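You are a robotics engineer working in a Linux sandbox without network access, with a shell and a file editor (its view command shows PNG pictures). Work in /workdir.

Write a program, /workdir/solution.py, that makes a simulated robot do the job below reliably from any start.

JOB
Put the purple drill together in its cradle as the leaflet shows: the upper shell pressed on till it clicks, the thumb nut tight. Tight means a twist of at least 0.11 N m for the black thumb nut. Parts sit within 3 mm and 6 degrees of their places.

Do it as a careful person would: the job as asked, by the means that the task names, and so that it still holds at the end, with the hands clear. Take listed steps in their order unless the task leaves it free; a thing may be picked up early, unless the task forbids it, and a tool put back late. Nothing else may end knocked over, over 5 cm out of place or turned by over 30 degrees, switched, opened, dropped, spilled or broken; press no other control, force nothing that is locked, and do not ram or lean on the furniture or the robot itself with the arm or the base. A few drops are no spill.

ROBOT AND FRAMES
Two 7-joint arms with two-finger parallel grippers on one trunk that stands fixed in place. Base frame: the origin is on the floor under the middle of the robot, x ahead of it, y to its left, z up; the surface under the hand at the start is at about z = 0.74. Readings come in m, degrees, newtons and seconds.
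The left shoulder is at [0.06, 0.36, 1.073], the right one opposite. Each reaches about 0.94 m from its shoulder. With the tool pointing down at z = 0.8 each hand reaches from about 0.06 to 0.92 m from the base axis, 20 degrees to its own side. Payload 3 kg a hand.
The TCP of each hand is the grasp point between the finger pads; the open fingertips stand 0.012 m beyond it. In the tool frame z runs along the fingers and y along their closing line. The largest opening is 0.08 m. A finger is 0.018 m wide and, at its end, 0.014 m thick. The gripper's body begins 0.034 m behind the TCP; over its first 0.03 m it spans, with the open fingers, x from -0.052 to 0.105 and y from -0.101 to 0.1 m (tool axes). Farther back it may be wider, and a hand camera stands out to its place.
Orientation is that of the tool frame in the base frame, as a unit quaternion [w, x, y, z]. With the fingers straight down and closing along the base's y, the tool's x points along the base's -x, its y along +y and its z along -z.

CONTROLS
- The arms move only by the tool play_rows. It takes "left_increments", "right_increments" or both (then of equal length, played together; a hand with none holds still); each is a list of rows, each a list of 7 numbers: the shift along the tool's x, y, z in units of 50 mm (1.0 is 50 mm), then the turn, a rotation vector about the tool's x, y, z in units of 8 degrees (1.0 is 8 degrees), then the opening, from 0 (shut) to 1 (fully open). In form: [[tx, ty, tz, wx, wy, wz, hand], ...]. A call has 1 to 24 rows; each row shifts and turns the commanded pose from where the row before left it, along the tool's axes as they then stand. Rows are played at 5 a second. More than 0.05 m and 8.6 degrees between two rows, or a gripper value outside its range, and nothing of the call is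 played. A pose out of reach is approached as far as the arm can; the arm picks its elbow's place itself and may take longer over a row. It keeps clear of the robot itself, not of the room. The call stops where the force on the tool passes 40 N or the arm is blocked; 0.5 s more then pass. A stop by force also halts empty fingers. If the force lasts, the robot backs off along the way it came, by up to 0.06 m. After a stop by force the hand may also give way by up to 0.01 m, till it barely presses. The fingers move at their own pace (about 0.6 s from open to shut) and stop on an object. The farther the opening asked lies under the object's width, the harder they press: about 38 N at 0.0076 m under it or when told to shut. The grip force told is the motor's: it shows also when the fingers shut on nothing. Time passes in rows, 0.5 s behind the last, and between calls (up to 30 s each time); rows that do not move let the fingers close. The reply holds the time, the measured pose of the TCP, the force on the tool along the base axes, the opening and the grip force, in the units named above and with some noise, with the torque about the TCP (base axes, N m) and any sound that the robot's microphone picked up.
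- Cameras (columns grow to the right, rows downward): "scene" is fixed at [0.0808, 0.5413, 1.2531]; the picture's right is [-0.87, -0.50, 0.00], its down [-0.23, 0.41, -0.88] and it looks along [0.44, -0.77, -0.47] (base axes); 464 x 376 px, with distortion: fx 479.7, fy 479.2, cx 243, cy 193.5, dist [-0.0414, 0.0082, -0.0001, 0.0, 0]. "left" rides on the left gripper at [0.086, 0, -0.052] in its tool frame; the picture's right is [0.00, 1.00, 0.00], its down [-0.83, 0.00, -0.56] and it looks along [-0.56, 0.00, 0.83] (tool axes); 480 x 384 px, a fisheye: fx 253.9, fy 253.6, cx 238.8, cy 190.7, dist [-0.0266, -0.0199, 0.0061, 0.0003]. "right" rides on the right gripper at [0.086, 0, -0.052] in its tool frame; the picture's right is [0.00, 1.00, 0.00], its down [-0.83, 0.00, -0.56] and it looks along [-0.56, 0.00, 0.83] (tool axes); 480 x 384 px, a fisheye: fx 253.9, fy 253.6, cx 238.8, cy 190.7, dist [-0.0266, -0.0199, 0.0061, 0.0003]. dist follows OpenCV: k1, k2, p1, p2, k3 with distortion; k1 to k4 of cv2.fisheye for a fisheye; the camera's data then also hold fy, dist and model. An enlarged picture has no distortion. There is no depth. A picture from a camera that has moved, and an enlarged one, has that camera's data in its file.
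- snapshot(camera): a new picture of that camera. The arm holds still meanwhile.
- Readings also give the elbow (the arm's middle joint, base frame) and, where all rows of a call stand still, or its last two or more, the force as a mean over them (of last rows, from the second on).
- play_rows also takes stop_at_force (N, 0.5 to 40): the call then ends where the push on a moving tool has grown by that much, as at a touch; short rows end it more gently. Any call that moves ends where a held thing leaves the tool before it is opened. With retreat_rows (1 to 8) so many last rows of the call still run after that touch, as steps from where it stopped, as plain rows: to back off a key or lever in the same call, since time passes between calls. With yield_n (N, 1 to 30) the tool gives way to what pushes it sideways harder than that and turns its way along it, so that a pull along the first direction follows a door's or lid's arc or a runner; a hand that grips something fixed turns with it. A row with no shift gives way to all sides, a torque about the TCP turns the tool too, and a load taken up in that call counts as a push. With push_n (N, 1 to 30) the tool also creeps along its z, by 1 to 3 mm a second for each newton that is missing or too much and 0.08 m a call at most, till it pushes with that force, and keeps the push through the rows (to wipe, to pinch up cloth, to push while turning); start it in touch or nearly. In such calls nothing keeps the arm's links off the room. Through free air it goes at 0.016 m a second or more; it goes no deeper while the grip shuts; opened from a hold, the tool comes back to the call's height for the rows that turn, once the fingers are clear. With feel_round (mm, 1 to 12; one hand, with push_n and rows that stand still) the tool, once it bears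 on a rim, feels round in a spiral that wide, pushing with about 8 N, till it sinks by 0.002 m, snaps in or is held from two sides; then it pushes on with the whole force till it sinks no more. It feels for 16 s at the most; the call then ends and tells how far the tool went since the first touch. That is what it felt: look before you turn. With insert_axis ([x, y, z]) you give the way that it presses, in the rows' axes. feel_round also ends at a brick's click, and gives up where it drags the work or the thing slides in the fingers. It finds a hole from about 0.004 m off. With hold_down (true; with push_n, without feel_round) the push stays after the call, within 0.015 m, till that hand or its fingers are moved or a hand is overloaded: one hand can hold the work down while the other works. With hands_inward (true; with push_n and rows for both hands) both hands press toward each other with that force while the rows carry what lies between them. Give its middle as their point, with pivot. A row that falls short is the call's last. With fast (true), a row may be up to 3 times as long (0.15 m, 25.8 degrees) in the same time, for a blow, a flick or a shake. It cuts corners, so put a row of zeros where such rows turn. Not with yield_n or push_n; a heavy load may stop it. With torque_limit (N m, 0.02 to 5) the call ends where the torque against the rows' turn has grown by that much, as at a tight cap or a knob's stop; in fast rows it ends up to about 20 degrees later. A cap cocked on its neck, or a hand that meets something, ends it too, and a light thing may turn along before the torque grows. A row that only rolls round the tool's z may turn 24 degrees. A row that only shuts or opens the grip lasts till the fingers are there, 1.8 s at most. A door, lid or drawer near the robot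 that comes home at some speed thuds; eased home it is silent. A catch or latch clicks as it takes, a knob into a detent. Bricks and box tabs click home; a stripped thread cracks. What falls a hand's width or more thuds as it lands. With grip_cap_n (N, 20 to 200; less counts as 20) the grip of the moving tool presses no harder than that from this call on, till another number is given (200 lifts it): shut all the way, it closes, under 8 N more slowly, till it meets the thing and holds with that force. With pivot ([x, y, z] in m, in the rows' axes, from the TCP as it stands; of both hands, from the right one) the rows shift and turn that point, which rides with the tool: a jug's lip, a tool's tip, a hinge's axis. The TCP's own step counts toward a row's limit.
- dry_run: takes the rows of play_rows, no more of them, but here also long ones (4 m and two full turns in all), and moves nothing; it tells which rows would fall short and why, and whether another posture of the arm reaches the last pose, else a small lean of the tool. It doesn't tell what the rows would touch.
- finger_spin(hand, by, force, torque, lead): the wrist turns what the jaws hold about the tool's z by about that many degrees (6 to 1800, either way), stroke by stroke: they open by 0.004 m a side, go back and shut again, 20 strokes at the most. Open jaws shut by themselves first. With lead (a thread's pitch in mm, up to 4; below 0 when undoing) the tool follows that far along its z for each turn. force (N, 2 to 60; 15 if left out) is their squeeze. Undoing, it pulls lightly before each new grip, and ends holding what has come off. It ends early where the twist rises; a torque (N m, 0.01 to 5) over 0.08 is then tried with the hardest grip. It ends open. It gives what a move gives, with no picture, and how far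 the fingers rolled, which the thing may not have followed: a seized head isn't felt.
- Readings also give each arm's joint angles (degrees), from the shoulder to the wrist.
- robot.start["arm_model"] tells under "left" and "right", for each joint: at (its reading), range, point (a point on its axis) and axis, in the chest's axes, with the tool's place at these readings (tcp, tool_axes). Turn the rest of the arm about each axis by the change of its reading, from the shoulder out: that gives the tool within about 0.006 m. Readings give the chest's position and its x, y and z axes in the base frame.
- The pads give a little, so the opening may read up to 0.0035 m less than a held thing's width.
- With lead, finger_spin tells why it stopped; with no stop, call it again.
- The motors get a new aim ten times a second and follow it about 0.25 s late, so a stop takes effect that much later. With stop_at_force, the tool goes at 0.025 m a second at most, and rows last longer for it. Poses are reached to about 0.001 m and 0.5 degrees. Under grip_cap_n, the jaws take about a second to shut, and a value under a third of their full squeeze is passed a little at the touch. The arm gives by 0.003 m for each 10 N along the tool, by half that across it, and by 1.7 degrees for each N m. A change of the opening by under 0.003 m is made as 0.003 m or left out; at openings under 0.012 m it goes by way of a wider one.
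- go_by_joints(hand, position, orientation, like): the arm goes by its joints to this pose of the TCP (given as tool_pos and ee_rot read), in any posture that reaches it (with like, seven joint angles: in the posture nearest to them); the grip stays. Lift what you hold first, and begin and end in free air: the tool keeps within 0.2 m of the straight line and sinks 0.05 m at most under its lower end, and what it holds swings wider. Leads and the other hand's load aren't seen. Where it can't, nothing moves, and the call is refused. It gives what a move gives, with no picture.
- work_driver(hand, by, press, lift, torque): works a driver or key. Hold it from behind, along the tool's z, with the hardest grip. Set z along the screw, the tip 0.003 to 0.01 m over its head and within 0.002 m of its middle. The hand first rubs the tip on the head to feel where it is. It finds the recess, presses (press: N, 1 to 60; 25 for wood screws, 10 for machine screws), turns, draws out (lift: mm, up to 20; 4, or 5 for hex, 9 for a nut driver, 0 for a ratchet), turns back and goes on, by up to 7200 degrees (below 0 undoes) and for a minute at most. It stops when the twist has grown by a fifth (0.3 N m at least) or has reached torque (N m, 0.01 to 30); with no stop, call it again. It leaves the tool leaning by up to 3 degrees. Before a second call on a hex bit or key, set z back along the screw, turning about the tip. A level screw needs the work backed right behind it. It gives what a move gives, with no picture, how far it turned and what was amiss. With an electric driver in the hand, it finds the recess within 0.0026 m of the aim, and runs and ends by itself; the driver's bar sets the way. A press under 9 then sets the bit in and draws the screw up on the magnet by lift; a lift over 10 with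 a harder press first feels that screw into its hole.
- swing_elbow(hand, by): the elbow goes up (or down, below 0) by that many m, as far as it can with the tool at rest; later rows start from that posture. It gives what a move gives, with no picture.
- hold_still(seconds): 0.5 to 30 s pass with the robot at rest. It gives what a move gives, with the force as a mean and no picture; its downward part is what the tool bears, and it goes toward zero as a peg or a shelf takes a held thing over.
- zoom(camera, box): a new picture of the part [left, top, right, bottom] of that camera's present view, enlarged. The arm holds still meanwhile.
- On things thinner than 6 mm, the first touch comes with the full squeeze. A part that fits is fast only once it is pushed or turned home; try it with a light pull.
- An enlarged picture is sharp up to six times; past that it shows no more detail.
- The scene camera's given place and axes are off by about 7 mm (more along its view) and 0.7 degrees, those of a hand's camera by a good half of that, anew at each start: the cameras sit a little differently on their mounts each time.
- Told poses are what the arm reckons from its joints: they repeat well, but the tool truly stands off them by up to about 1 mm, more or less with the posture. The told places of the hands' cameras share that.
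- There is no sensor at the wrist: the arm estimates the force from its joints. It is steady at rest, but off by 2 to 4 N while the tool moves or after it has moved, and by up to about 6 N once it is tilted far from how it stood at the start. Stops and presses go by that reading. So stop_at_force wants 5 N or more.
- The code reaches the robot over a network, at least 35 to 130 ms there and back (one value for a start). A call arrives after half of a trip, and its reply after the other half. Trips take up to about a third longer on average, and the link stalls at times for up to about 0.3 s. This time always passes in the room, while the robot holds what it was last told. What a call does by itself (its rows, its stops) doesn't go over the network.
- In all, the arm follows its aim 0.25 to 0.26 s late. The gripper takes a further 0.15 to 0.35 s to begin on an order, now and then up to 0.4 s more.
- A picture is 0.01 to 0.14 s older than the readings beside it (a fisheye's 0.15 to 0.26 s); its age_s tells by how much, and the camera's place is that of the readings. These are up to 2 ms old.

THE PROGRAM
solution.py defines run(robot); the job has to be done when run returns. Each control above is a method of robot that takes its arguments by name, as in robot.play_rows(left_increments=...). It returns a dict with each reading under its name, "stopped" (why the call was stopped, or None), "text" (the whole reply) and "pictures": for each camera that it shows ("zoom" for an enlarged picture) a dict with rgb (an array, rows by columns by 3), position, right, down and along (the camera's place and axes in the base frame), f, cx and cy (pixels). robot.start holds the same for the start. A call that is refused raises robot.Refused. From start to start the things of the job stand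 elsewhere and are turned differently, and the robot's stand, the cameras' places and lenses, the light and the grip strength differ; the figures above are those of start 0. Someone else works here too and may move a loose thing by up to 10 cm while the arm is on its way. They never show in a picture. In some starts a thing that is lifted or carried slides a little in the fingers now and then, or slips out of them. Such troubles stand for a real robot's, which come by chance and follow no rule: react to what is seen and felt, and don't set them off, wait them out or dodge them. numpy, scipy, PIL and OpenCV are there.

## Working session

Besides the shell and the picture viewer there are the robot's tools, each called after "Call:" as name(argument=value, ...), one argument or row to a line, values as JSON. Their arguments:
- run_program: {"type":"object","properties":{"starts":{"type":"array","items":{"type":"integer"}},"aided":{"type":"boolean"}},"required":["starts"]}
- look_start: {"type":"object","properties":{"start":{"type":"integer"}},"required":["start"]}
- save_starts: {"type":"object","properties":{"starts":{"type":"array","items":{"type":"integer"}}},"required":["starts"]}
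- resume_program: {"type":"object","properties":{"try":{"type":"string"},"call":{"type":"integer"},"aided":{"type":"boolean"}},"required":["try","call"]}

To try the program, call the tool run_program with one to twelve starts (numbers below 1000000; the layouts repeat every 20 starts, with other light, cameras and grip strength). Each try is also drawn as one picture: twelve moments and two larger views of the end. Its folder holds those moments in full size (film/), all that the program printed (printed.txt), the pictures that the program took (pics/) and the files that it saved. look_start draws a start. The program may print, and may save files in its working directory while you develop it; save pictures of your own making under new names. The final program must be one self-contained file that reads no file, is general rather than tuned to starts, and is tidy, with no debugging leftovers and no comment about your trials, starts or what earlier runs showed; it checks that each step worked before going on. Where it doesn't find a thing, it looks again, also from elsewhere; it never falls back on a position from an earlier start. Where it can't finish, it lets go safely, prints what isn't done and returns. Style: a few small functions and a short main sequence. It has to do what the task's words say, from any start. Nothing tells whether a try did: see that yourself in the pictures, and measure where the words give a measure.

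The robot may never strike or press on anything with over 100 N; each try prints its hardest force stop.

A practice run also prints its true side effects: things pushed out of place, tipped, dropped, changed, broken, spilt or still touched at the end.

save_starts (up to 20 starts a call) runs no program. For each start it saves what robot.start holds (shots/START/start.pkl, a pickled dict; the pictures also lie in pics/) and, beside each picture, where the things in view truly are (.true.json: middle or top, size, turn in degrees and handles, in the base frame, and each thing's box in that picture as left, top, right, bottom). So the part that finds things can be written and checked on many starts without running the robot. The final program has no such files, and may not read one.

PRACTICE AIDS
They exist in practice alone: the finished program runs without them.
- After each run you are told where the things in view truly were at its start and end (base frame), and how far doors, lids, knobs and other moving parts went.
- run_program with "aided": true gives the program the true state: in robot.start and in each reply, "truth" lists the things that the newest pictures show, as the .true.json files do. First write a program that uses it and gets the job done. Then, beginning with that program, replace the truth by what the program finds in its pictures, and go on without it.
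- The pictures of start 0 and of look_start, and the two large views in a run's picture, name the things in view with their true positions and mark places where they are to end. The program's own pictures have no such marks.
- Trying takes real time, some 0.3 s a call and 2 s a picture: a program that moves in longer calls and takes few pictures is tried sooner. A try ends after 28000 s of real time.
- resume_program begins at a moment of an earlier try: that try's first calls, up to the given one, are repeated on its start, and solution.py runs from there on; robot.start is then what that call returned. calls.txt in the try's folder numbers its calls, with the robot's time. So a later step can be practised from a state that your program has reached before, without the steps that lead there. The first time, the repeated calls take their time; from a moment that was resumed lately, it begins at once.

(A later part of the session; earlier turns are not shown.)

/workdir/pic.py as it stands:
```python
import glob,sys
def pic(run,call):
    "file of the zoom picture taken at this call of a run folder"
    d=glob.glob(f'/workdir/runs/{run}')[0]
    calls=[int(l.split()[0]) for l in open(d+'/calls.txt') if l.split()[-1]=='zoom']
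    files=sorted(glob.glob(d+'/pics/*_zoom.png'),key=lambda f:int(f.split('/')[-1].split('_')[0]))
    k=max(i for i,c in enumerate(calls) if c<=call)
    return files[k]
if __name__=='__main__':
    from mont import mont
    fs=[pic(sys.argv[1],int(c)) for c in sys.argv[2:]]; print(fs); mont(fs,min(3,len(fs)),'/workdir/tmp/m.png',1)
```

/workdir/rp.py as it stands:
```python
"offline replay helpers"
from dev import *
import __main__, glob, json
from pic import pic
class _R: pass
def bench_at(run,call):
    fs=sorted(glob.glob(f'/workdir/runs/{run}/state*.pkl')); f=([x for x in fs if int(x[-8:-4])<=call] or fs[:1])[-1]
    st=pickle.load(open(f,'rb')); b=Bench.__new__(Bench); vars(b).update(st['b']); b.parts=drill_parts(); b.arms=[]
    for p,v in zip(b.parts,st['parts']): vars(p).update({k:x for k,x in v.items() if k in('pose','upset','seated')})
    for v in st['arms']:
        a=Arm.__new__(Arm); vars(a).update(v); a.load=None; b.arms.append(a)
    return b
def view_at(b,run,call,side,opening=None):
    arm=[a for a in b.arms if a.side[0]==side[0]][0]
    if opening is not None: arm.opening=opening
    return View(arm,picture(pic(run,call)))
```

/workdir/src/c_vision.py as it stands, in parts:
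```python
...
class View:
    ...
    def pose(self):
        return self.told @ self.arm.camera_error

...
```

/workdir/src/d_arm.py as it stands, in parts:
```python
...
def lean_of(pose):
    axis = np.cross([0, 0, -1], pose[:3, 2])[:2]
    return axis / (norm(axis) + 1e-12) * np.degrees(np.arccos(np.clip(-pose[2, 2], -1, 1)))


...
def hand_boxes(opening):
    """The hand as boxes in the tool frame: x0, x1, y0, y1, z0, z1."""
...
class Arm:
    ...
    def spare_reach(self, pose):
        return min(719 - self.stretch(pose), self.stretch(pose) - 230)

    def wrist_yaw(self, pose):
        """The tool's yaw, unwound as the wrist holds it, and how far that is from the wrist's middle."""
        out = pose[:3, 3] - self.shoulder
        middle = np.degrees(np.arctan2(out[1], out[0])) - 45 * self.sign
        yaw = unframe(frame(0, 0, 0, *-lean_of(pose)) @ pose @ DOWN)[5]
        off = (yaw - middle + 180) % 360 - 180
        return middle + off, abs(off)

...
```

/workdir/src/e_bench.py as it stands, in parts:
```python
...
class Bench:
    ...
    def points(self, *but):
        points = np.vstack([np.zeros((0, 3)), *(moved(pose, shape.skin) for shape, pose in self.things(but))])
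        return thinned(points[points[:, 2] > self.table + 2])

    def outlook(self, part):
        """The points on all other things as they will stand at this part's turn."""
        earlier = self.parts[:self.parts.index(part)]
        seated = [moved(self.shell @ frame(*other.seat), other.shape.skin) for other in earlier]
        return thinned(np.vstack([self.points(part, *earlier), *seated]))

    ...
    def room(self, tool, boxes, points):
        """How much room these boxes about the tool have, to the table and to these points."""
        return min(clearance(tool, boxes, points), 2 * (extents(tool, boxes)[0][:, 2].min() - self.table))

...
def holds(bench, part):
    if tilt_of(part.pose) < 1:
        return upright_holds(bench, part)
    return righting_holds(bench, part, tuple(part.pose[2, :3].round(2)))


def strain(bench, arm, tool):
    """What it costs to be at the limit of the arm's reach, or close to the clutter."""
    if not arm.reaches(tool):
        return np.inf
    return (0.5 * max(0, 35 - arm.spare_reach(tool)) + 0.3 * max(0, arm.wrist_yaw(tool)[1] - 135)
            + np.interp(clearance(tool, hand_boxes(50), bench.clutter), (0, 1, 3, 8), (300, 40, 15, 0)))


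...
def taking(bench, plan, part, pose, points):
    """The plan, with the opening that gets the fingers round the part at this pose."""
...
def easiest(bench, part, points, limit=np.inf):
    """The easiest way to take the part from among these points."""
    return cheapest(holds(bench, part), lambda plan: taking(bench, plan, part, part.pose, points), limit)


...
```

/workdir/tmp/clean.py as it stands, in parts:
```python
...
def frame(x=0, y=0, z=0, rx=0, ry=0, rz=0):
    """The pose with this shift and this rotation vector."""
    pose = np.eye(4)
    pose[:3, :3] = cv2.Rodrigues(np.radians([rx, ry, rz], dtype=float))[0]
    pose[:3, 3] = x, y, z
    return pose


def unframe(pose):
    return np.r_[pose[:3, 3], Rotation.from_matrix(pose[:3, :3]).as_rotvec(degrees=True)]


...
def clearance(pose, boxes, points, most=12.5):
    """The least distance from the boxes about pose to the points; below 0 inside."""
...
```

Call:
run_program(
  starts=[152,149,143,141,144,145,148,151,153,154,157,159],
)

```text
start 152: the program ran to its end; ended at 1631 s after 775 calls; force stops 0; side effects: none; picture: runs/035_start152/film.png
truly, at the start (base frame, m): drill motor middle [0.745, -0.158, 0.758], turned 87.0 degrees; drill gearbox middle [0.889, -0.326, 0.762], turned 7.0 degrees; trigger switch middle [0.697, -0.321, 0.752], turned -38.0 degrees; speed control board middle [0.587, -0.175, 0.751], turned -161.0 degrees; contact block middle [0.509, -0.236, 0.751], turned 153.0 degrees; work light middle [0.865, -0.134, 0.75], turned -144.0 degrees; direction slider middle [0.565, -0.086, 0.769], turned -64.0 degrees; bit holder middle [0.857, -0.419, 0.746], turned -180.0 degrees; upper drill shell middle [0.733, 0.167, 0.755], turned -82.0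 degrees; black thumb nut middle [0.64, -0.015, 0.749], turned -159.0 degrees; lower drill shell middle [0.771, -0.003, 0.79], turned -90.0 degrees; battery cell middle [0.688, 0.393, 0.766], turned 90.0 degrees; battery cell middle [0.742, 0.393, 0.766], turned 90.0 degrees; slider stand middle [0.565, -0.086, 0.752], turned -64.0 degrees; battery cell middle [0.688, 0.447, 0.766], turned 90.0 degrees; cell stand middle [0.715, 0.42, 0.748], turned -90.0 degrees
truly, at the end (base frame, m): drill motor middle [0.745, -0.158, 0.758], turned 87.0 degrees; drill gearbox middle [0.889, -0.326, 0.762], turned 7.0 degrees; trigger switch middle [0.697, -0.321, 0.752], turned -38.0 degrees; speed control board middle [0.587, -0.175, 0.751], turned -161.0 degrees; contact block middle [0.509, -0.236, 0.751], turned 153.0 degrees; work light middle [0.879, -0.125, 0.75], turned -147.0 degrees; direction slider middle [0.565, -0.086, 0.769], turned -64.0 degrees; bit holder middle [0.857, -0.419, 0.746], turned -180.0 degrees; upper drill shell middle [0.733, 0.167, 0.755], turned -82.0 degrees; black thumb nut middle [0.64, -0.015, 0.749], turned -159.0 degrees; battery cell middle [0.688, 0.447, 0.766], turned 90.0 degrees; battery cell middle [0.688, 0.393, 0.766], turned 90.0 degrees
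Mishap: the fingers did not meet the work light
Mishap: the fingers did not meet the work light
Mishap: the fingers did not meet the work light
Mishap: the fingers did not meet the work light
Mishap: the fingers did not meet the work light
Mishap: the fingers did not meet the work light
Mishap: the fingers did not meet the work light
Mishap: the fingers did not meet the work light
Not done: put in the gearbox, put in the motor, put in the trigger switch, put in the direction slider, put in the speed board, put in the work light, put in the contact block, put on the upper shell, press it shut, put on the bit holder, put on the thumb nut, tighten it

start 149: the program ran to its end; ended at 1120 s after 731 calls; force stops 0; side effects: none; picture: runs/035_start149/film.png
truly, at the start (base frame, m): drill motor middle [0.545, -0.421, 0.758], turned 132.0 degrees; drill gearbox middle [0.737, -0.235, 0.762], turned -78.0 degrees; trigger switch middle [0.632, -0.137, 0.752], turned 61.0 degrees; speed control board middle [0.373, -0.055, 0.751], turned 127.0 degrees; contact block middle [0.57, -0.318, 0.751], turned 30.0 degrees; work light middle [0.47, -0.269, 0.75], turned -67.0 degrees; direction slider middle [0.458, -0.088, 0.769], turned -70.0 degrees; bit holder middle [0.424, -0.259, 0.746], turned 99.0 degrees; upper drill shell middle [0.625, 0.203, 0.755], turned 35.0 degrees; black thumb nut middle [0.623, -0.282, 0.749], turned 174.0 degrees; lower drill shell middle [0.621, -0.003, 0.79], turned -90.0 degrees; battery cell middle [0.592, 0.393, 0.766], turned 90.0 degrees; battery cell middle [0.538, 0.393, 0.766], turned 90.0 degrees; battery cover middle [0.705, 0.42, 0.776], turned -90.0 degrees; purple drill leaflet middle [0.914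, 0.035, 0.873], turned -92.0 degrees; cell stand middle [0.565, 0.42, 0.748], turned -90.0 degrees
truly, at the end (base frame, m): drill motor middle [0.69, 0.021, 0.779], turned -89.0 degrees; drill gearbox middle [0.691, -0.08, 0.779], turned -89.0 degrees; trigger switch middle [0.635, -0.013, 0.779], turned -89.0 degrees; speed control board middle [0.587, 0.015, 0.779], turned -89.0 degrees; contact block middle [0.531, 0.008, 0.779], turned -90.0 degrees; work light middle [0.542, -0.04, 0.779], turned -89.0 degrees; direction slider middle [0.66, -0.004, 0.779], turned -89.0 degrees; bit holder middle [0.541, 0.019, 0.806], turned -90.0 degrees; upper drill shell middle [0.62, -0.003, 0.794], turned -89.0 degrees; black thumb nut middle [0.541, 0.042, 0.822], turned 87.0 degrees; battery cell middle [0.538, 0.447, 0.766], turned 90.0 degrees; battery cell middle [0.538, 0.393, 0.766], turned 90.0 degrees; battery cell middle [0.592, 0.447, 0.766], turned 90.0 degrees; cell stand middle [0.565, 0.42, 0.748], turned -90.0 degrees; battery cell middle [0.592, 0.393, 0.766], turned 90.0 degrees; battery case middle [0.6, 0.587, 0.761], turned -90.0 degrees
Mishap: the right arm was stopped: stopped in row 2 (right hand): the held thing left the tool; the commanded pose is now the measured one
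The drill is together.

start 143: the program ran to its end; ended at 1117 s after 685 calls; force stops 0; side effects: none; picture: runs/035_start143/film.png
truly, at the start (base frame, m): drill motor middle [0.559, 0.036, 0.758], turned 0.0 degrees; drill gearbox middle [0.893, -0.355, 0.762], turned -142.0 degrees; trigger switch middle [0.693, -0.386, 0.752], turned -165.0 degrees; speed control board middle [0.479, -0.321, 0.751], turned -113.0 degrees; contact block middle [0.596, -0.175, 0.751], turned 159.0 degrees; work light middle [0.575, -0.233, 0.75], turned -115.0 degrees; direction slider middle [0.544, -0.052, 0.769], turned -82.0 degrees; bit holder middle [0.777, -0.313, 0.746], turned 122.0 degrees; upper drill shell middle [0.686, 0.203, 0.755], turned 28.0 degrees; black thumb nut middle [0.675, -0.284, 0.749], turned -54.0 degrees; lower drill shell middle [0.771, -0.003, 0.79], turned -90.0 degrees; slider stand middle [0.544, -0.052, 0.752], turned -82.0 degrees; battery cell middle [0.688, 0.393, 0.766], turned 90.0 degrees; battery cell middle [0.742, 0.393, 0.766], turned 90.0 degrees; cell stand middle [0.715, 0.42, 0.748], turned -90.0 degrees; battery cell middle [0.688, 0.447, 0.766], turned 90.0 degrees
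truly, at the end (base frame, m): drill motor middle [0.84, 0.021, 0.779], turned -90.0 degrees; drill gearbox middle [0.84, -0.081, 0.779], turned -90.0 degrees; trigger switch middle [0.785, -0.012, 0.779], turned -90.0 degrees; speed control board middle [0.738, 0.014, 0.779], turned 90.0 degrees; contact block middle [0.681, 0.008, 0.779], turned -90.0 degrees; work light middle [0.692, -0.04, 0.779], turned -90.0 degrees; direction slider middle [0.81, -0.004, 0.779], turned -90.0 degrees; bit holder middle [0.691, 0.019, 0.806], turned -90.0 degrees; upper drill shell middle [0.77, -0.003, 0.794], turned -90.0 degrees; black thumb nut middle [0.691, 0.043, 0.822], turned -155.0 degrees; battery cell middle [0.688, 0.447, 0.766], turned 90.0 degrees; battery cell middle [0.688, 0.393, 0.766], turned 90.0 degrees
Mishap: the right arm was stopped: stopped in row 22 (right hand): the held thing left the tool; the commanded pose is now the measured one
The drill is together.

start 141: the program ran to its end; ended at 1031 s after 658 calls; force stops 0; side effects: none; picture: runs/035_start141/film.png
truly, at the start (base frame, m): drill motor middle [0.449, -0.162, 0.758], turned 41.0 degrees; drill gearbox middle [0.732, -0.201, 0.762], turned -99.0 degrees; trigger switch middle [0.642, -0.271, 0.752], turned 113.0 degrees; speed control board middle [0.647, -0.34, 0.751], turned -12.0 degrees; contact block middle [0.878, -0.2, 0.751], turned -73.0 degrees; work light middle [0.713, -0.088, 0.75], turned 98.0 degrees; direction slider middle [0.583, -0.123, 0.769], turned -100.0 degrees; bit holder middle [0.518, -0.016, 0.746], turned -115.0 degrees; upper drill shell middle [0.683, 0.217, 0.755], turned 89.0 degrees; black thumb nut middle [0.551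, -0.374, 0.749], turned 149.0 degrees; slider stand middle [0.583, -0.123, 0.752], turned -100.0 degrees; lower drill shell middle [0.67, 0.047, 0.79], turned -90.0 degrees; battery cell middle [0.642, 0.443, 0.766], turned 90.0 degrees; battery cell middle [0.588, 0.443, 0.766], turned 90.0 degrees; purple drill leaflet middle [0.923, 0.087, 0.873], turned -90.0 degrees; battery cover middle [0.755, 0.47, 0.776], turned -90.0 degrees
truly, at the end (base frame, m): drill motor middle [0.74, 0.071, 0.779], turned -91.0 degrees; drill gearbox middle [0.74, -0.031, 0.779], turned -90.0 degrees; trigger switch middle [0.685, 0.038, 0.779], turned -91.0 degrees; speed control board middle [0.638, 0.065, 0.779], turned -91.0 degrees; contact block middle [0.582, 0.06, 0.779], turned -91.0 degrees; work light middle [0.592, 0.011, 0.779], turned -91.0 degrees; direction slider middle [0.71, 0.046, 0.779], turned 90.0 degrees; bit holder middle [0.592, 0.07, 0.806], turned -91.0 degrees; upper drill shell middle [0.67, 0.047, 0.794], turned -90.0 degrees; black thumb nut middle [0.592, 0.094, 0.822], turned 67.0 degrees; battery cell middle [0.588, 0.443, 0.766], turned 90.0 degrees; battery cell middle [0.588, 0.497, 0.766], turned 90.0 degrees; cell stand middle [0.615, 0.47, 0.748], turned -90.0 degrees; battery cell middle [0.642, 0.443, 0.766], turned 90.0 degrees; battery cell middle [0.642, 0.497, 0.766], turned 90.0 degrees; battery case middle [0.65, 0.638, 0.761], turned -90.0 degrees
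The drill is together.

start 144: the program ran to its end; ended at 1221 s after 759 calls; force stops 0; side effects: none; picture: runs/035_start144/film.png
truly, at the start (base frame, m): drill motor middle [0.743, -0.135, 0.758], turned 151.0 degrees; drill gearbox middle [0.83, -0.2, 0.762], turned 87.0 degrees; trigger switch middle [0.529, -0.144, 0.752], turned 17.0 degrees; speed control board middle [0.569, 0.076, 0.751], turned -127.0 degrees; contact block middle [0.447, -0.116, 0.751], turned -119.0 degrees; work light middle [0.645, -0.091, 0.75], turned 135.0 degrees; direction slider middle [0.544, -0.061, 0.769], turned -114.0 degrees; bit holder middle [0.626, -0.222, 0.746], turned -115.0 degrees; upper drill shell middle [0.71, 0.271, 0.755], turned -140.0 degrees; black thumb nut middle [0.685, -0.306, 0.749], turned 126.0 degrees; slider stand middle [0.544, -0.061, 0.752], turned -114.0 degrees; battery cell middle [0.638, 0.443, 0.766], turned 90.0 degrees; lower drill shell middle [0.721, 0.047, 0.79], turned -90.0 degrees
truly, at the end (base frame, m): drill motor middle [0.79, 0.071, 0.779], turned -90.0 degrees; drill gearbox middle [0.789, -0.031, 0.779], turned -90.0 degrees; trigger switch middle [0.734, 0.038, 0.779], turned -90.0 degrees; speed control board middle [0.688, 0.065, 0.779], turned 90.0 degrees; contact block middle [0.631, 0.059, 0.779], turned -90.0 degrees; work light middle [0.641, 0.012, 0.779], turned -91.0 degrees; direction slider middle [0.759, 0.046, 0.779], turned -90.0 degrees; bit holder middle [0.641, 0.071, 0.806], turned -90.0 degrees; upper drill shell middle [0.72, 0.047, 0.794], turned -90.0 degrees; black thumb nut middle [0.642, 0.094, 0.822], turned 44.0 degrees; battery cell middle [0.638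, 0.443, 0.766], turned 90.0 degrees; battery cell middle [0.638, 0.497, 0.766], turned 90.0 degrees; cell stand middle [0.665, 0.47, 0.748], turned -90.0 degrees; battery cell middle [0.692, 0.443, 0.766], turned 90.0 degrees; battery cell middle [0.692, 0.497, 0.766], turned 90.0 degrees
Mishap: the left arm was stopped: stopped in row 4 (left hand): the held thing left the tool; the commanded pose is now the measured one
The drill is together.

start 145: the program ran to its end; ended at 955 s after 612 calls; force stops 0; side effects: none; picture: runs/035_start145/film.png
truly, at the start (base frame, m): drill motor middle [0.622, -0.204, 0.758], turned -175.0 degrees; drill gearbox middle [0.783, -0.172, 0.762], turned -108.0 degrees; trigger switch middle [0.489, 0.003, 0.752], turned -45.0 degrees; speed control board middle [0.486, -0.096, 0.751], turned 91.0 degrees; contact block middle [0.683, -0.413, 0.751], turned -100.0 degrees; work light middle [0.449, -0.183, 0.75], turned -44.0 degrees; direction slider middle [0.617, -0.116, 0.769], turned -126.0 degrees; bit holder middle [0.776, -0.312, 0.746], turned 35.0 degrees; upper drill shell middle [0.681, 0.254, 0.755], turned 11.0 degrees; black thumb nut middle [0.848, -0.288, 0.749], turned 75.0 degrees; lower drill shell middle [0.67, 0.047, 0.79], turned -90.0 degrees; battery cell middle [0.642, 0.443, 0.766], turned 90.0 degrees; battery cell middle [0.588, 0.443, 0.766], turned 90.0 degrees; slider stand middle [0.617, -0.116, 0.752], turned -126.0 degrees; cell stand middle [0.615, 0.47, 0.748], turned -90.0 degrees; battery cover middle [0.755, 0.47, 0.776], turned -90.0 degrees
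truly, at the end (base frame, m): drill motor middle [0.74, 0.072, 0.779], turned -90.0 degrees; drill gearbox middle [0.74, -0.03, 0.779], turned -90.0 degrees; trigger switch middle [0.685, 0.039, 0.779], turned -90.0 degrees; speed control board middle [0.638, 0.065, 0.779], turned -90.0 degrees; contact block middle [0.582, 0.059, 0.779], turned -90.0 degrees; work light middle [0.593, 0.011, 0.779], turned -90.0 degrees; direction slider middle [0.71, 0.047, 0.779], turned 90.0 degrees; bit holder middle [0.592, 0.07, 0.806], turned -90.0 degrees; upper drill shell middle [0.671, 0.047, 0.794], turned -90.0 degrees; black thumb nut middle [0.592, 0.094, 0.822], turned 125.0 degrees; battery cell middle [0.588, 0.443, 0.766], turned 90.0 degrees; battery cell middle [0.588, 0.497, 0.766], turned 90.0 degrees; cell stand middle [0.615, 0.47, 0.748], turned -90.0 degrees; battery cell middle [0.642, 0.443, 0.766], turned 90.0 degrees; battery cell middle [0.642, 0.497, 0.766], turned 90.0 degrees; battery case middle [0.65, 0.638, 0.761], turned -90.0 degrees
The drill is together.

start 148: the program ran to its end; ended at 931 s after 602 calls; force stops 0; side effects: none; picture: runs/035_start148/film.png
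truly, at the start (base frame, m): drill motor middle [0.385, -0.15, 0.758], turned -178.0 degrees; drill gearbox middle [0.695, -0.128, 0.762], turned 100.0 degrees; trigger switch middle [0.573, -0.19, 0.752], turned -102.0 degrees; speed control board middle [0.62, -0.295, 0.751], turned 83.0 degrees; contact block middle [0.454, -0.23, 0.751], turned 7.0 degrees; work light middle [0.767, -0.162, 0.75], turned -63.0 degrees; direction slider middle [0.521, -0.033, 0.769], turned -79.0 degrees; bit holder middle [0.804, -0.218, 0.746], turned 161.0 degrees; upper drill shell middle [0.551, 0.24, 0.755], turned -3.0 degrees; black thumb nut middle [0.623, -0.075, 0.749], turned 67.0 degrees; lower drill shell middle [0.67, 0.047, 0.79], turned -90.0 degrees; battery cell middle [0.642, 0.443, 0.766], turned 90.0 degrees; battery cell middle [0.588, 0.443, 0.766], turned 90.0 degrees; cell stand middle [0.615, 0.47, 0.748], turned -90.0 degrees; battery cover middle [0.755, 0.47, 0.776], turned -90.0 degrees; battery cell middle [0.642, 0.497, 0.766], turned 90.0 degrees
truly, at the end (base frame, m): drill motor middle [0.741, 0.071, 0.779], turned -90.0 degrees; drill gearbox middle [0.74, -0.031, 0.779], turned -91.0 degrees; trigger switch middle [0.685, 0.038, 0.779], turned -90.0 degrees; speed control board middle [0.639, 0.065, 0.779], turned -90.0 degrees; contact block middle [0.582, 0.06, 0.779], turned -90.0 degrees; work light middle [0.593, 0.012, 0.779], turned -90.0 degrees; direction slider middle [0.71, 0.046, 0.779], turned 90.0 degrees; bit holder middle [0.593, 0.071, 0.806], turned -91.0 degrees; upper drill shell middle [0.671, 0.047, 0.794], turned -90.0 degrees; black thumb nut middle [0.593, 0.094, 0.822], turned 3.0 degrees; battery cell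 middle [0.588, 0.443, 0.766], turned 90.0 degrees; battery cell middle [0.588, 0.497, 0.766], turned 90.0 degrees; cell stand middle [0.615, 0.47, 0.748], turned -90.0 degrees; battery cell middle [0.642, 0.443, 0.766], turned 90.0 degrees; battery cell middle [0.642, 0.497, 0.766], turned 90.0 degrees; battery case middle [0.65, 0.638, 0.761], turned -90.0 degrees
The drill is together.

start 151: the program ran to its end; ended at 1133 s after 724 calls; force stops 0; side effects: none; picture: runs/035_start151/film.png
truly, at the start (base frame, m): drill motor middle [0.698, -0.234, 0.758], turned -64.0 degrees; drill gearbox middle [0.79, -0.337, 0.762], turned -97.0 degrees; trigger switch middle [0.486, -0.379, 0.752], turned -153.0 degrees; speed control board middle [0.833, -0.076, 0.751], turned -18.0 degrees; contact block middle [0.81, 0.102, 0.751], turned 134.0 degrees; work light middle [0.392, -0.394, 0.75], turned -161.0 degrees; direction slider middle [0.564, -0.168, 0.769], turned -95.0 degrees; bit holder middle [0.809, -0.467, 0.746], turned 167.0 degrees; upper drill shell middle [0.674, 0.157, 0.755], turned -12.0 degrees; black thumb nut middle [0.82, -0.152, 0.749], turned 95.0 degrees; battery cell middle [0.588, 0.343, 0.766], turned 90.0 degrees; battery cell middle [0.642, 0.343, 0.766], turned 90.0 degrees; slider stand middle [0.564, -0.168, 0.752], turned -95.0 degrees; cell stand middle [0.615, 0.37, 0.748], turned -90.0 degrees; battery cell middle [0.588, 0.397, 0.766], turned 90.0 degrees; battery cell middle [0.642, 0.397, 0.766], turned 90.0 degrees
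truly, at the end (base frame, m): drill motor middle [0.741, -0.03, 0.779], turned -90.0 degrees; drill gearbox middle [0.74, -0.131, 0.779], turned -90.0 degrees; trigger switch middle [0.686, -0.062, 0.779], turned -90.0 degrees; speed control board middle [0.639, -0.036, 0.779], turned 90.0 degrees; contact block middle [0.582, -0.041, 0.779], turned -90.0 degrees; direction slider middle [0.71, -0.054, 0.779], turned -90.0 degrees; bit holder middle [0.593, -0.031, 0.806], turned -90.0 degrees; upper drill shell middle [0.671, -0.054, 0.794], turned -90.0 degrees; black thumb nut middle [0.593, -0.007, 0.822], turned 1.0 degrees; battery cell middle [0.588, 0.397, 0.766], turned 90.0 degrees; battery cell middle [0.588, 0.343, 0.766], turned 90.0 degrees; battery cell middle [0.642, 0.397, 0.766], turned 90.0 degrees; cell stand middle [0.615, 0.37, 0.748], turned -90.0 degrees; battery cell middle [0.642, 0.343, 0.766], turned 90.0 degrees; battery case middle [0.65, 0.537, 0.761], turned -90.0 degrees; battery cell middle [0.588, 0.683, 0.766], turned 90.0 degrees
The drill is together.

start 153: the program ran to its end; ended at 1116 s after 781 calls; force stops 0; side effects: none; picture: runs/035_start153/film.png
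truly, at the start (base frame, m): drill motor middle [0.759, 0.023, 0.758], turned 71.0 degrees; drill gearbox middle [0.664, -0.354, 0.762], turned -108.0 degrees; trigger switch middle [0.436, -0.106, 0.752], turned 12.0 degrees; speed control board middle [0.486, -0.371, 0.751], turned 126.0 degrees; contact block middle [0.708, -0.241, 0.751], turned 45.0 degrees; work light middle [0.732, -0.517, 0.75], turned 43.0 degrees; direction slider middle [0.529, -0.272, 0.769], turned -86.0 degrees; bit holder middle [0.575, -0.478, 0.746], turned 10.0 degrees; upper drill shell middle [0.531, 0.079, 0.755], turned -92.0 degrees; black thumb nut middle [0.762, -0.321, 0.749], turned 36.0 degrees; slider stand middle [0.529, -0.272, 0.752], turned -86.0 degrees; lower drill shell middle [0.621, -0.103, 0.79], turned -90.0 degrees; battery cell middle [0.538, 0.293, 0.766], turned 90.0 degrees; battery cell middle [0.592, 0.293, 0.766], turned 90.0 degrees; battery cell middle [0.538, 0.347, 0.766], turned 90.0 degrees; battery cell middle [0.592, 0.347, 0.766], turned 90.0 degrees
truly, at the end (base frame, m): drill motor middle [0.689, -0.078, 0.779], turned -91.0 degrees; drill gearbox middle [0.689, -0.18, 0.779], turned -90.0 degrees; trigger switch middle [0.634, -0.111, 0.779], turned -90.0 degrees; speed control board middle [0.587, -0.084, 0.779], turned 90.0 degrees; contact block middle [0.53, -0.09, 0.779], turned -90.0 degrees; work light middle [0.541, -0.137, 0.779], turned -90.0 degrees; direction slider middle [0.659, -0.104, 0.779], turned -91.0 degrees; bit holder middle [0.541, -0.079, 0.806], turned -90.0 degrees; upper drill shell middle [0.62, -0.102, 0.794], turned -90.0 degrees; black thumb nut middle [0.541, -0.056, 0.822], turned 142.0 degrees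; battery cell middle [0.538, 0.347, 0.766], turned 90.0 degrees; battery cell middle [0.538, 0.293, 0.766], turned 90.0 degrees; battery cell middle [0.592, 0.347, 0.766], turned 90.0 degrees; battery case middle [0.6, 0.488, 0.761], turned -90.0 degrees; battery cell middle [0.538, 0.633, 0.766], turned 90.0 degrees; cell stand middle [0.565, 0.32, 0.748], turned -90.0 degrees
The drill is together.

start 154: the program ran to its end; ended at 1117 s after 709 calls; force stops 0; side effects: none; picture: runs/035_start154/film.png
truly, at the start (base frame, m): drill motor middle [0.84, -0.227, 0.758], turned -169.0 degrees; drill gearbox middle [0.812, -0.339, 0.762], turned -41.0 degrees; trigger switch middle [0.52, -0.365, 0.752], turned 39.0 degrees; speed control board middle [0.533, -0.235, 0.751], turned 110.0 degrees; contact block middle [0.693, -0.205, 0.751], turned -86.0 degrees; work light middle [0.641, -0.2, 0.75], turned -59.0 degrees; direction slider middle [0.497, -0.122, 0.769], turned -96.0 degrees; bit holder middle [0.697, -0.357, 0.746], turned 19.0 degrees; upper drill shell middle [0.72, 0.176, 0.755], turned 23.0 degrees; black thumb nut middle [0.633, -0.244, 0.749], turned -178.0 degrees; slider stand middle [0.497, -0.122, 0.752], turned -96.0 degrees; lower drill shell middle [0.721, -0.053, 0.79], turned -90.0 degrees
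truly, at the end (base frame, m): drill gearbox middle [0.791, -0.13, 0.779], turned -90.0 degrees; trigger switch middle [0.736, -0.062, 0.779], turned -90.0 degrees; speed control board middle [0.688, -0.036, 0.779], turned -90.0 degrees; contact block middle [0.632, -0.042, 0.779], turned -90.0 degrees; work light middle [0.643, -0.09, 0.779], turned -90.0 degrees; direction slider middle [0.76, -0.054, 0.779], turned -90.0 degrees; bit holder middle [0.642, -0.031, 0.806], turned -90.0 degrees; upper drill shell middle [0.721, -0.053, 0.794], turned -90.0 degrees; black thumb nut middle [0.642, -0.008, 0.822], turned 85.0 degrees; battery cell middle [0.638, 0.397, 0.766], turned 90.0 degrees; battery cell middle [0.638, 0.343, 0.766], turned 90.0 degrees; battery cell middle [0.692, 0.397, 0.766], turned 90.0 degrees; cell stand middle [0.665, 0.37, 0.748], turned -90.0 degrees; battery cell middle [0.692, 0.343, 0.766], turned 90.0 degrees; battery case middle [0.7, 0.537, 0.761], turned -90.0 degrees
Mishap: the right arm was stopped: stopped in row 8 (right hand): the held thing left the tool; the commanded pose is now the measured one
The drill is together.

start 157: the program ran to its end; ended at 992 s after 656 calls; force stops 0; side effects: none; picture: runs/035_start157/film.png
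truly, at the start (base frame, m): drill motor middle [0.486, -0.381, 0.758], turned 165.0 degrees; drill gearbox middle [0.719, -0.334, 0.762], turned -118.0 degrees; trigger switch middle [0.647, -0.449, 0.752], turned -148.0 degrees; speed control board middle [0.798, -0.166, 0.751], turned 142.0 degrees; contact block middle [0.517, -0.03, 0.751], turned 94.0 degrees; work light middle [0.695, -0.227, 0.75], turned -125.0 degrees; direction slider middle [0.638, -0.186, 0.769], turned -98.0 degrees; bit holder middle [0.611, -0.269, 0.746], turned 90.0 degrees; upper drill shell middle [0.644, 0.17, 0.755], turned -138.0 degrees; black thumb nut middle [0.617, -0.333, 0.749], turned 109.0 degrees; lower drill shell middle [0.671, -0.053, 0.79], turned -90.0 degrees; battery cell middle [0.642, 0.343, 0.766], turned 90.0 degrees; battery cell middle [0.588, 0.343, 0.766], turned 90.0 degrees; battery cover middle [0.755, 0.37, 0.776], turned -90.0 degrees; cell stand middle [0.615, 0.37, 0.748], turned -90.0 degrees; battery cell middle [0.642, 0.397, 0.766], turned 90.0 degrees
truly, at the end (base frame, m): drill motor middle [0.74, -0.029, 0.779], turned -89.0 degrees; drill gearbox middle [0.74, -0.131, 0.779], turned -90.0 degrees; trigger switch middle [0.685, -0.062, 0.779], turned -90.0 degrees; speed control board middle [0.638, -0.035, 0.779], turned -90.0 degrees; contact block middle [0.581, -0.042, 0.779], turned -90.0 degrees; work light middle [0.592, -0.09, 0.779], turned -90.0 degrees; direction slider middle [0.71, -0.054, 0.779], turned -90.0 degrees; bit holder middle [0.591, -0.031, 0.806], turned -90.0 degrees; upper drill shell middle [0.67, -0.053, 0.794], turned -90.0 degrees; black thumb nut middle [0.591, -0.008, 0.822], turned 8.0 degrees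; battery cell middle [0.588, 0.397, 0.766], turned 90.0 degrees; battery cell middle [0.588, 0.343, 0.766], turned 90.0 degrees; battery cell middle [0.642, 0.397, 0.766], turned 90.0 degrees; cell stand middle [0.615, 0.37, 0.748], turned -90.0 degrees; battery cell middle [0.642, 0.343, 0.766], turned 90.0 degrees; battery case middle [0.65, 0.538, 0.761], turned -90.0 degrees
The drill is together.

start 159: the program ran to its end; ended at 1485 s after 886 calls; force stops 0; side effects: none; picture: runs/035_start159/film.png
truly, at the start (base frame, m): drill motor middle [0.429, -0.273, 0.758], turned 106.0 degrees; drill gearbox middle [0.866, -0.051, 0.762], turned 86.0 degrees; trigger switch middle [0.681, -0.266, 0.752], turned 133.0 degrees; speed control board middle [0.743, -0.343, 0.751], turned -129.0 degrees; contact block middle [0.473, -0.142, 0.751], turned -179.0 degrees; work light middle [0.577, 0.014, 0.75], turned -116.0 degrees; direction slider middle [0.509, -0.058, 0.769], turned -112.0 degrees; bit holder middle [0.833, -0.226, 0.746], turned 128.0 degrees; upper drill shell middle [0.635, 0.215, 0.755], turned 142.0 degrees; black thumb nut middle [0.667, -0.132, 0.749], turned 179.0 degrees; slider stand middle [0.509, -0.058, 0.752], turned -112.0 degrees; lower drill shell middle [0.721, -0.003, 0.79], turned -90.0 degrees; battery cell middle [0.638, 0.393, 0.766], turned 90.0 degrees; battery cell middle [0.692, 0.393, 0.766], turned 90.0 degrees
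truly, at the end (base frame, m): drill motor middle [0.79, 0.021, 0.779], turned -90.0 degrees; drill gearbox middle [0.79, -0.081, 0.779], turned -90.0 degrees; trigger switch middle [0.735, -0.012, 0.779], turned -90.0 degrees; speed control board middle [0.688, 0.015, 0.779], turned -90.0 degrees; contact block middle [0.631, 0.009, 0.779], turned -90.0 degrees; work light middle [0.642, -0.039, 0.779], turned -90.0 degrees; direction slider middle [0.76, -0.004, 0.779], turned 90.0 degrees; bit holder middle [0.642, 0.019, 0.806], turned -90.0 degrees; upper drill shell middle [0.72, -0.004, 0.794], turned -90.0 degrees; black thumb nut middle [0.642, 0.043, 0.822], turned 97.0 degrees; battery cell middle [0.638, 0.447, 0.766], turned 90.0 degrees; battery cell middle [0.638, 0.393, 0.766], turned 90.0 degrees; cell stand middle [0.665, 0.42, 0.748], turned -90.0 degrees; battery cell middle [0.692, 0.447, 0.766], turned 90.0 degrees; battery cell middle [0.692, 0.393, 0.766], turned 90.0 degrees
Mishap: the right arm was stopped: stopped in row 4 (right hand): the held thing left the tool; the commanded pose is now the measured one
Mishap: the gearbox is not where it was
Mishap: the right arm was stopped: stopped in row 5 (right hand): the held thing left the tool; the commanded pose is now the measured one
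The drill is together.
```

```bash
cd /workdir; ./sm 035 | grep -v start152 | cut -c1-520; ./lg3 035_start152 120 800 170 | grep -v "recognise\|\] place\|\] drag" | head -70
```

```text
== 035_start141 #359 hold35 SLID [ 1.7  0.   3.2  0.1 -2.1 -0.9] speed board shift 3.86 | #411 plan right cost 63 pitch -30 roll 0 w 38 open 50 lift 0 set down  | END 658 1136s
== 035_start143 #213 plan left cost 74 pitch 6 roll -18 w 36 open 44 lift 17 seat  | #360 the right arm was stopped: the held thing left the tool | FOUND speed board tilt 0 upset True | #537 hold58 SLID [ 0.2 -0.1  1.8  0.2 -8.2 -1.1] upper shell shift 8.55 | END 685 1281s
== 035_start144 #413 touch | #527 the left arm was stopped: the held thing left the tool | not here upper shell [715.  167.3 739.3   0.    0.    0. ] tilt 0 upset True | FOUND upper shell tilt 0 upset False | #610 hold62 SLID [-0.6  0.   0.8 -0.1  2.2  0.4] upper shell shift 1.44 | END 759 1309s
== 035_start145 #525 hold56 SLID [ 1.9 -0.1  1.   0.  -0.5  0.4] bit holder shift 2.04 | END 612 1071s
== 035_start148 #293 hold25 SLID [-0.3 -0.   1.6  0.  -0.4 -0.1] direction slider shift 1.24 | END 602 1036s
== 035_start149 #149 the right arm was stopped: the held thing left the tool | FOUND gearbox tilt 0 upset False | #310 hold26 SLID [-0.7  0.1  0.9  0.2  3.3 -0.2] trigger switch shift 1.28 | END 731 1259s
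== 035_start151 #311 touch | #334 plan right cost 78 pitch -24 roll 0 w 40 open 52 lift 0 set down  | #646 touch | END 724 1311s
== 035_start153 #363 touch | #369 touch | #378 touch | #390 touch | FLIPPED [-99.6, 12.0, 75.9, 153.9, -35.4, 3.8, -171.2] | FLIPPED [-160.8, 40.7, 149.1, 151.3, -21.2, 67.0, -86.4] | FLIPPED [80.3, -10.1, -102.5, 155.2, -25.7, 2.2, -178.5] | END 781 1213s
== 035_start154 #194 hold12 SLID [-0.3 -0.4  2.6 -3.3 -0.9 -0.7] motor shift 2.38 | #196 the right arm was stopped: the held thing left the tool | FOUND motor tilt 0 upset False | END 709 1227s
== 035_start157 #353 hold36 SLID [ 2.  -0.2  0.2  0.3  0.  -0. ] speed board shift 1.48 | END 656 1101s
== 035_start159 #125 plan right cost 73 pitch -36 roll 0 w 0 open 0 lift 0 drag  | FOUND gearbox tilt 0 upset False | #173 the right arm was stopped: the held thing left the tool | FOUND gearbox tilt 0 upset False | #247 the gearbox is not where it was | FOUND gearbox tilt 0 upset False | #396 hold31 SLID [ 1.4 -0.1  5.7 -0.9 -9.3  0. ] trigger switch shift 7.04 | #398 touch | #485 the right arm was stopped: the held thing left the tool | FOUND speed board tilt 0 upset False | #673 hold64 SLID [-0.3  0.1  2.8  0.4 
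spot work light [868.9 -131.2 749.9 0 0 -144.3] 
plan right cost 43 pitch 24 roll 9 w 0 open 0 lift 0 drag goal [806.9 -150.9 749.9 0 0 -144.3]
#133 touch6 F [0.9, 0.4, -0.4] pos [0.8767, -0.139, 0.7768] op 0.0 []
#134 touch6 F [-0.2, 0.8, -0.6] pos [0.8768, -0.139, 0.7768] op 0.0 []
FOUND work light [871.8 -128.9 749.9 0 0. -144.9] tilt 0 upset False 
spot work light [871.8 -129.1 749.9 0 0 -145.1] 
plan right cost 47 pitch -24 roll -9 w 0 open 0 lift 0 drag goal [818.5 -166.3 749.9 0 0 -145.1]
#168 touch6 F [-0.9, 0.4, 0.5] pos [0.8779, -0.1398, 0.7765] op 0.0 []
#169 touch6 F [-1.1, -0.2, 0.4] pos [0.8776, -0.1394, 0.7765] op 0.0 []
FOUND work light [867.6 -132. 752.7 35.6 11.6 -140.8] tilt 28 upset True 
plan right cost 30 pitch -21 roll -26 w 0 open 0 lift 0 drag goal [835. -155.2 752.7 35.6 11.6 -140.8]
#197 touch6 F [-1.0, -0.8, 1.7] pos [0.8667, -0.1334, 0.7792] op 0.0 []
!! Mishap the fingers did not meet the work light
FOUND work light [873.6 -127.7 749.9 0 0. -144.9] tilt 0 upset False 
spot work light [873.7 -127.8 749.9 0 0 -144.9] 
plan right cost 54 pitch -24 roll -9 w 0 open 0 lift 0 drag goal [820.5 -165.1 749.9 0 0 -144.9]
#234 touch6 F [-0.2, -0.5, 0.0] pos [0.8794, -0.1386, 0.7768] op 0.0 []
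#235 touch6 F [-1.5, 0.7, 0.6] pos [0.8796, -0.1383, 0.7768] op 0.0 []
FOUND work light [868.9 -131.1 752.3 35.4 11.4 -140.4] tilt 28 upset True 
plan right cost 32 pitch 3 roll -20 w 0 open 0 lift 0 drag goal [836.4 -154.5 752.3 35.4 11.4 -140.4]
!! Mishap the fingers did not meet the work light
FOUND work light [868.9 -131.1 752.4 35.4 11.8 -140.2] tilt 28 upset True 
plan right cost 31 pitch -4 roll 6 w 0 open 0 lift 0 drag goal [836.5 -154.7 752.4 35.4 11.8 -140.2]
!! Mishap the fingers did not meet the work light
FOUND work light [869. -131.1 752. 35.6 11.6 -140.4] tilt 28 upset True 
plan right cost 34 pitch -0 roll -26 w 0 open 0 lift 0 drag goal [836.6 -154.5 752. 35.6 11.6 -140.4]
!! Mishap the fingers did not meet the work light
FOUND work light [869. -131.1 752.2 36.1 10.8 -140.5] tilt 29 upset True 
plan right cost 34 pitch -2 roll -2 w 0 open 0 lift 0 drag goal [836.4 -154.4 752.2 36.1 10.8 -140.5]
#363 touch6 F [-1.7, 0.6, -0.9] pos [0.8789, -0.1364, 0.7792] op 0.0 []
!! Mishap the fingers did not meet the work light
FOUND work light [875.9 -126.3 749.9 0 0. -144.6] tilt 0 upset False 
spot work light [875.9 -126.6 749.9 0 0 -144.5] 
plan right cost 61 pitch 12 roll -20 w 0 open 0 lift 0 drag goal [816.5 -207. 749.9 0 0 -144.5]
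#401 touch6 F [0.0, -3.1, 2.4] pos [0.8843, -0.1284, 0.7776] op 0.0 []
#402 touch6 F [0.2, -3.3, 1.5] pos [0.885, -0.1275, 0.7774] op 0.0 []
FOUND work light [876.2 -125.9 749.9 0 0. -142.4] tilt 0 upset False 
spot work light [875.7 -126.4 749.9 0 0 -142.3] 
plan right cost 62 pitch -12 roll 20 w 0 open 0 lift 0 drag goal [819.3 -209. 749.9 0 0 -142.3]
#438 touch6 F [-0.5, -0.3, 0.9] pos [0.885, -0.1289, 0.7775] op 0.0 []
#439 touch6 F [-1.3, -2.4, 1.4] pos [0.884, -0.1285, 0.7777] op 0.0 []
FOUND work light [878.2 -126.9 749.9 0 0. -146.2] tilt 0 upset False 
spot work light [878. -127.3 749.9 0 0 -145.9] 
plan right cost 54 pitch 24 roll 9 w 0 open 0 lift 0 drag goal [824.1 -163.8 749.9 0 0 -145.9]
#479 touch6 F [-2.3, -0.4, 0.5] pos [0.8853, -0.1359, 0.7769] op 0.0 []
#480 touch6 F [-1.0, -1.8, 1.2] pos [0.8856, -0.1349, 0.7767] op 0.0 []
FOUND work light [873.3 -129.4 752.2 36. 10.7 -142.5] tilt 28 upset True 
plan right cost 37 pitch 4 roll -12 w 0 open 0 lift 0 drag goal [840. -151.5 752.2 36. 10.7 -142.5]
#513 touch6 F [-1.1, 0.3, -1.1] pos [0.8806, -0.1406, 0.7795] op 0.0 []
#514 touch6 F [-0.5, 0.3, -1.0] pos [0.8792, -0.1396, 0.7795] op 0.0 []
FOUND work light [873.2 -129.4 752.2 36.1 10.8 -142.6] tilt 28 upset True 
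plan right cost 40 pitch -4 roll 12 w 0 open 0 lift 0 drag goal [850.5 -190.3 752.2 36.1 10.8 -142.6]
#541 touch6 F [1.7, -2.4, 0.5] pos [0.8795, -0.1391, 0.7793] op 0.0 []
#542 touch6 F [1.0, 1.1, 0.6] pos [0.879, -0.1393, 0.7791] op 0.0 []
FOUND work light [873.5 -129.5 752. 36.1 11. -142.3] tilt 28 upset True 
plan right cost 40 pitch 3 roll -19 w 0 open 0 lift 0 drag goal [840.3 -151.8 752. 36.1 11. -142.3]
#570 touch6 F [0.1, 0.7, 1.1] pos [0.877, -0.1413, 0.7795] op 0.0 []
#571 touch6 F [1.1, -0.3, 2.1] pos [0.8772, -0.141, 0.7793] op 0.0 []
FOUND work light [873.3 -129.8 752.6 36. 12. -142.5] tilt 29 upset True 
plan right cost 42 pitch 13 roll 9 w 0 open 0 lift 0 drag goal [850.9 -190.8 752.6 36. 12. -142.5]
!! Mishap the fingers did not meet the work light
FOUND work light [873.5 -129.8 752.3 36. 11.2 -142.7] tilt 28 upset True 
plan right cost 42 pitch -12 roll -9 w 0 open 0 lift 0 drag goal [859.5 -167.2 752.3 36. 11.2 -142.7]
#637 touch6 F [1.1, -1.3, 1.1] pos [0.8826, -0.1317, 0.7807] op 0.0 []
!! Mishap the fingers did not meet the work light
FOUND work light [873.4 -129.8 752.4 36.2 11. -142.8] tilt 28 upset True 
plan right cost 42 pitch 4 roll -12 w 0 open 0 lift 0 drag goal [840. -151.8 752.4 36.2 11. -142.8]
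#669 touch6 F [1.0, -2.2, -0.9] pos [0.8797, -0.14, 0.7791] op 0.0 []
#670 touch6 F [2.5, -1.0, 1.0] pos [0.8793, -0.1391, 0.7793] op 0.0 []
FOUND work light [873.4 -129.5 752.3 36.2 10.5 -142.6] tilt 28 upset True 
```

```bash
cd /workdir && cat > t63.py <<'E'
from rp import *
exec(open('src/f_job.py').read())
def desc(b,p,part):
    if not p.arm: return 'none'
    z=p.grip[:3,:3].T@[0,0,-1]; tool=part.pose@p.grip; pts=b.points(part)
    return f'{p.arm.side} cost {p.cost:.0f} w {p.width:.0f} open {p.opening:.0f} grip {unframe(p.grip)[:3].round(0)} lean {lean_of(tool).round(0)} yaw {p.arm.wrist_yaw(tool)[0]:.0f} spare {p.arm.spare_reach(tool):.0f} strain {strain(b,p.arm,tool):.0f} room {b.room(tool,hand_boxes(p.opening),pts):.1f} clutter {clearance(tool,hand_boxes(50),b.clutter):.1f}'
if __name__=='__main__':
  for run,idx,poses in ('035_start152',5,[None,(875.9,-126.3,749.9,0,0,-144.6),(868.9,-131.1,752.3,35.4,11.4,-140.4)]),('034_start138',5,[None]),('035_start159',0,[None]):
    b=bench_at(run,125); part=b.parts[idx]
    for p in poses:
        if p: part.pose=frame(*p)
        print(run,unframe(part.pose).round(0)); pts=b.points(part)
        print('  ',desc(b,easiest(b,part,pts),part)); print('   later',desc(b,easiest(b,part,b.outlook(part)),part))
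        plans=sorted((taking(b,pl,part,part.pose,pts) for pl in holds(b,part)),key=lambda p:p.cost)
        print('  ',[round(p.cost) for p in plans[:12] if p.cost<1e9])
E
OMP_NUM_THREADS=1 python t63.py; python pic.py 035_start152 125 136 158 >/dev/null; ls runs/035_start152/film | head -3
```

```text
035_start152 [ 869. -131.  750.    0.    0. -143.]
   none
   later none
   []
035_start152 [ 876. -126.  750.   -0.   -0. -145.]
   none
   later none
   []
035_start152 [ 869. -131.  752.   35.   11. -140.]
   none
   later none
   []
034_start138 [808.  11. 749.  -0.   0. 107.]
   none
   later none
   []
035_start159 [866. -51. 762.  -0.   0.  86.]
   none
   later none
   []
00_0s.png
01_38s.png
02_84s.png
```

View /workdir/tmp/m.png

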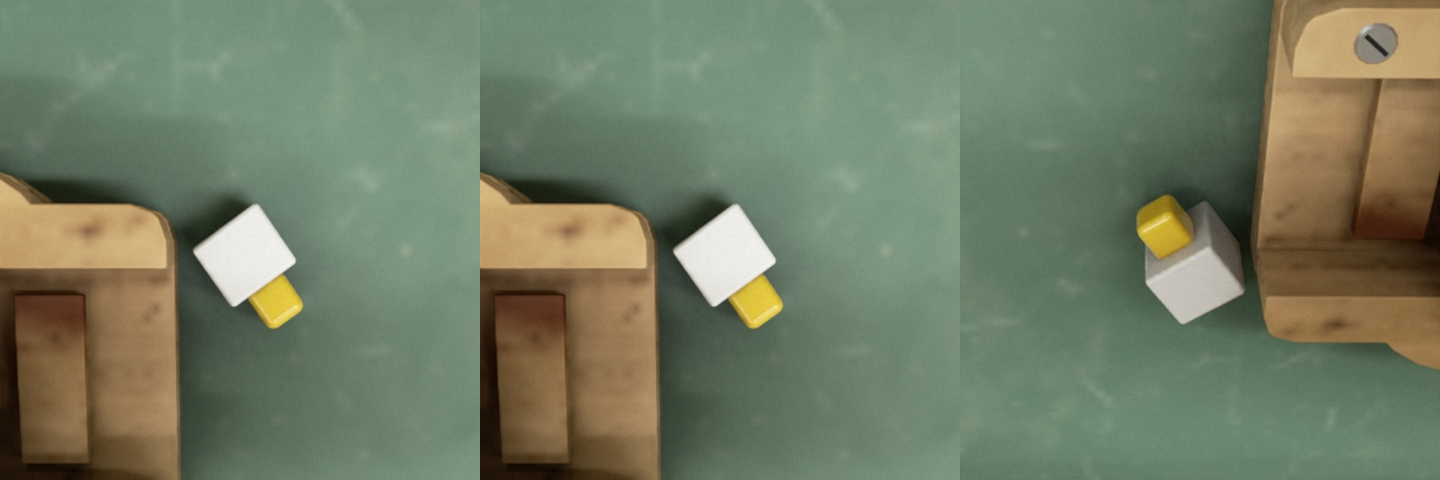

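```bash
cd /workdir && grep -l "def pushing" src_bak*/e_bench.py; f=$(grep -l "def pushing" src_bak*/e_bench.py | tail -1); awk '/^def setting_aside/{s=1} s&&/^def /&&!/setting_aside/{p=1} /^def choose/{p=0;s=0} p' $f; awk '/^def push\(/{p=1;print;next} /^def /{p=0} p' $(dirname $f)/f_job.py; for r in runs/0[23]*; do grep -q "\] push " $r/log.txt 2>/dev/null && echo $r $(grep -c "\] push " $r/log.txt) $(grep "\] push " $r/log.txt | head -1); done
```

```text
src_bak3/e_bench.py
src_bak4/e_bench.py
src_bak5/e_bench.py
src_bak6/e_bench.py
def fingertip_stances(bench):
    """Ways to hold the shut fingers, each with its lowest tip at the origin, the plainest first."""
    found = []
    for side, yaw, pitch, roll in product((0, 9, -9), range(0, 360, 30), (0, 15, -15, 30, -30, 42), (0, 10, -10, 20, -20)):
        tool = frame(y=side, rz=yaw) @ DOWN @ frame(ry=pitch) @ frame(rx=roll) @ frame(z=-12)
        tool = raised(tool, -extents(tool, hand_boxes(0)[:6])[0][:, 2].min())
        cost = 0.5 * abs(pitch) + 0.8 * abs(roll) + 8 * bool(yaw % 90) + 3 * abs(side)
        found += [Plan(cost + 3 * (arm.sign + 1), arm, tool, 0, action='push') for arm in bench.arms]
    return sorted(found, key=lambda plan: plan.cost)


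def pushing_along(bench, plan, part, way, distance, points):
    """The plan, with the fingers placed to push the part so far in this level direction."""
    boxes, body = hand_boxes(0), moved(part.pose, part.shape.skin)
    middle, bottom, top = body.mean(0), body[:, 2].min(), body[:, 2].max()
    behind = middle[:2] + way * (((body - middle)[:, :2] @ way).min() - 20)
    for height in bottom + 3, (bottom + top) / 2, (bottom + 3 * top) / 4:
        tool = frame(*behind, height, rz=np.degrees(np.arctan2(way[1], way[0]))) @ plan.grip
        if plan.arm.spare_reach(tool) < -15 or bench.room(tool, boxes[6:], points) < -15:
            continue
        for _ in range(5):
            tool = frame(*way * (clearance(tool, boxes[:6], body) - 3)) @ tool
        gap, path = clearance(tool, boxes[:6], body), [frame(*way * gone) @ tool for gone in np.linspace(0, distance + 3, 5)]
        head_on = (gap - clearance(frame(*2 * way) @ tool, boxes[:6], body)) / 2
        if (2 < clearance(tool, boxes, body) <= gap < 4 and head_on > 0.7 and plan.arm.reaches(tool)
                and all(bench.room(pose, boxes, points) > 2 for pose in [*path, raised(tool, 25)])):
            grip = inv(part.pose) @ tool
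            cost = (max(strain(bench, plan.arm, pose) for pose in path) + 0.5 * (height - bottom) + 50 * (1 - head_on)
                    + 3 * mistrust(part, plan.arm, grip))
            return replace(plan, cost=plan.cost + cost, grip=grip, goal=frame(*distance * way) @ part.pose)
    return replace(plan, cost=np.inf)


def pushing(bench, part, limit):
    """The best push that makes a hemmed-in part easier to take, or None."""
    if part.shape.bottom(part.pose) > bench.table + 1.5:
        return None
    points, later, best = bench.points(part), bench.outlook(part), Plan(min(limit, 200), None, None, 0)
    body = thinned(moved(part.pose, part.shape.skin), (4, 4, 500))[:, :2]
    obstacles = np.vstack([points, bench.clutter])
    obstacles = KDTree(obstacles[obstacles[:, 2] > part.shape.bottom(part.pose) + 3, :2])
    gap = min(4, obstacles.query(body)[0].min() - 1.5)
    axis = part.pose[:2, np.abs(part.pose[2, :3]).argmin()]
    heading = np.degrees(np.arctan2(axis[1], axis[0]))
    for way in ring(0, 0, 0, 1, heading, heading + 360)[:-1:2, :2]:
        for distance in 25, 45, 70, 100, 150:
            if any(obstacles.query(body + gone * way)[0].min() < gap for gone in range(5, distance + 10, 5)):
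                break
            goal, spare = frame(*distance * way) @ part.pose, best.cost - 0.1 * distance
            after = cheapest(holds(bench, part)[::3], lambda plan: taking(bench, plan, part, goal, later), min(spare, 70))
            if after.cost > spare or goal[0, 3] < 400:
                continue
            push = cheapest(fingertip_stances(bench), lambda plan: pushing_along(bench, plan, part, way, distance, points))
            if push.cost > 200:
                break
            best = min(best, replace(push, cost=0.5 * push.cost + 0.1 * distance + after.cost), key=lambda plan: plan.cost)
    return best if best.arm else None
```

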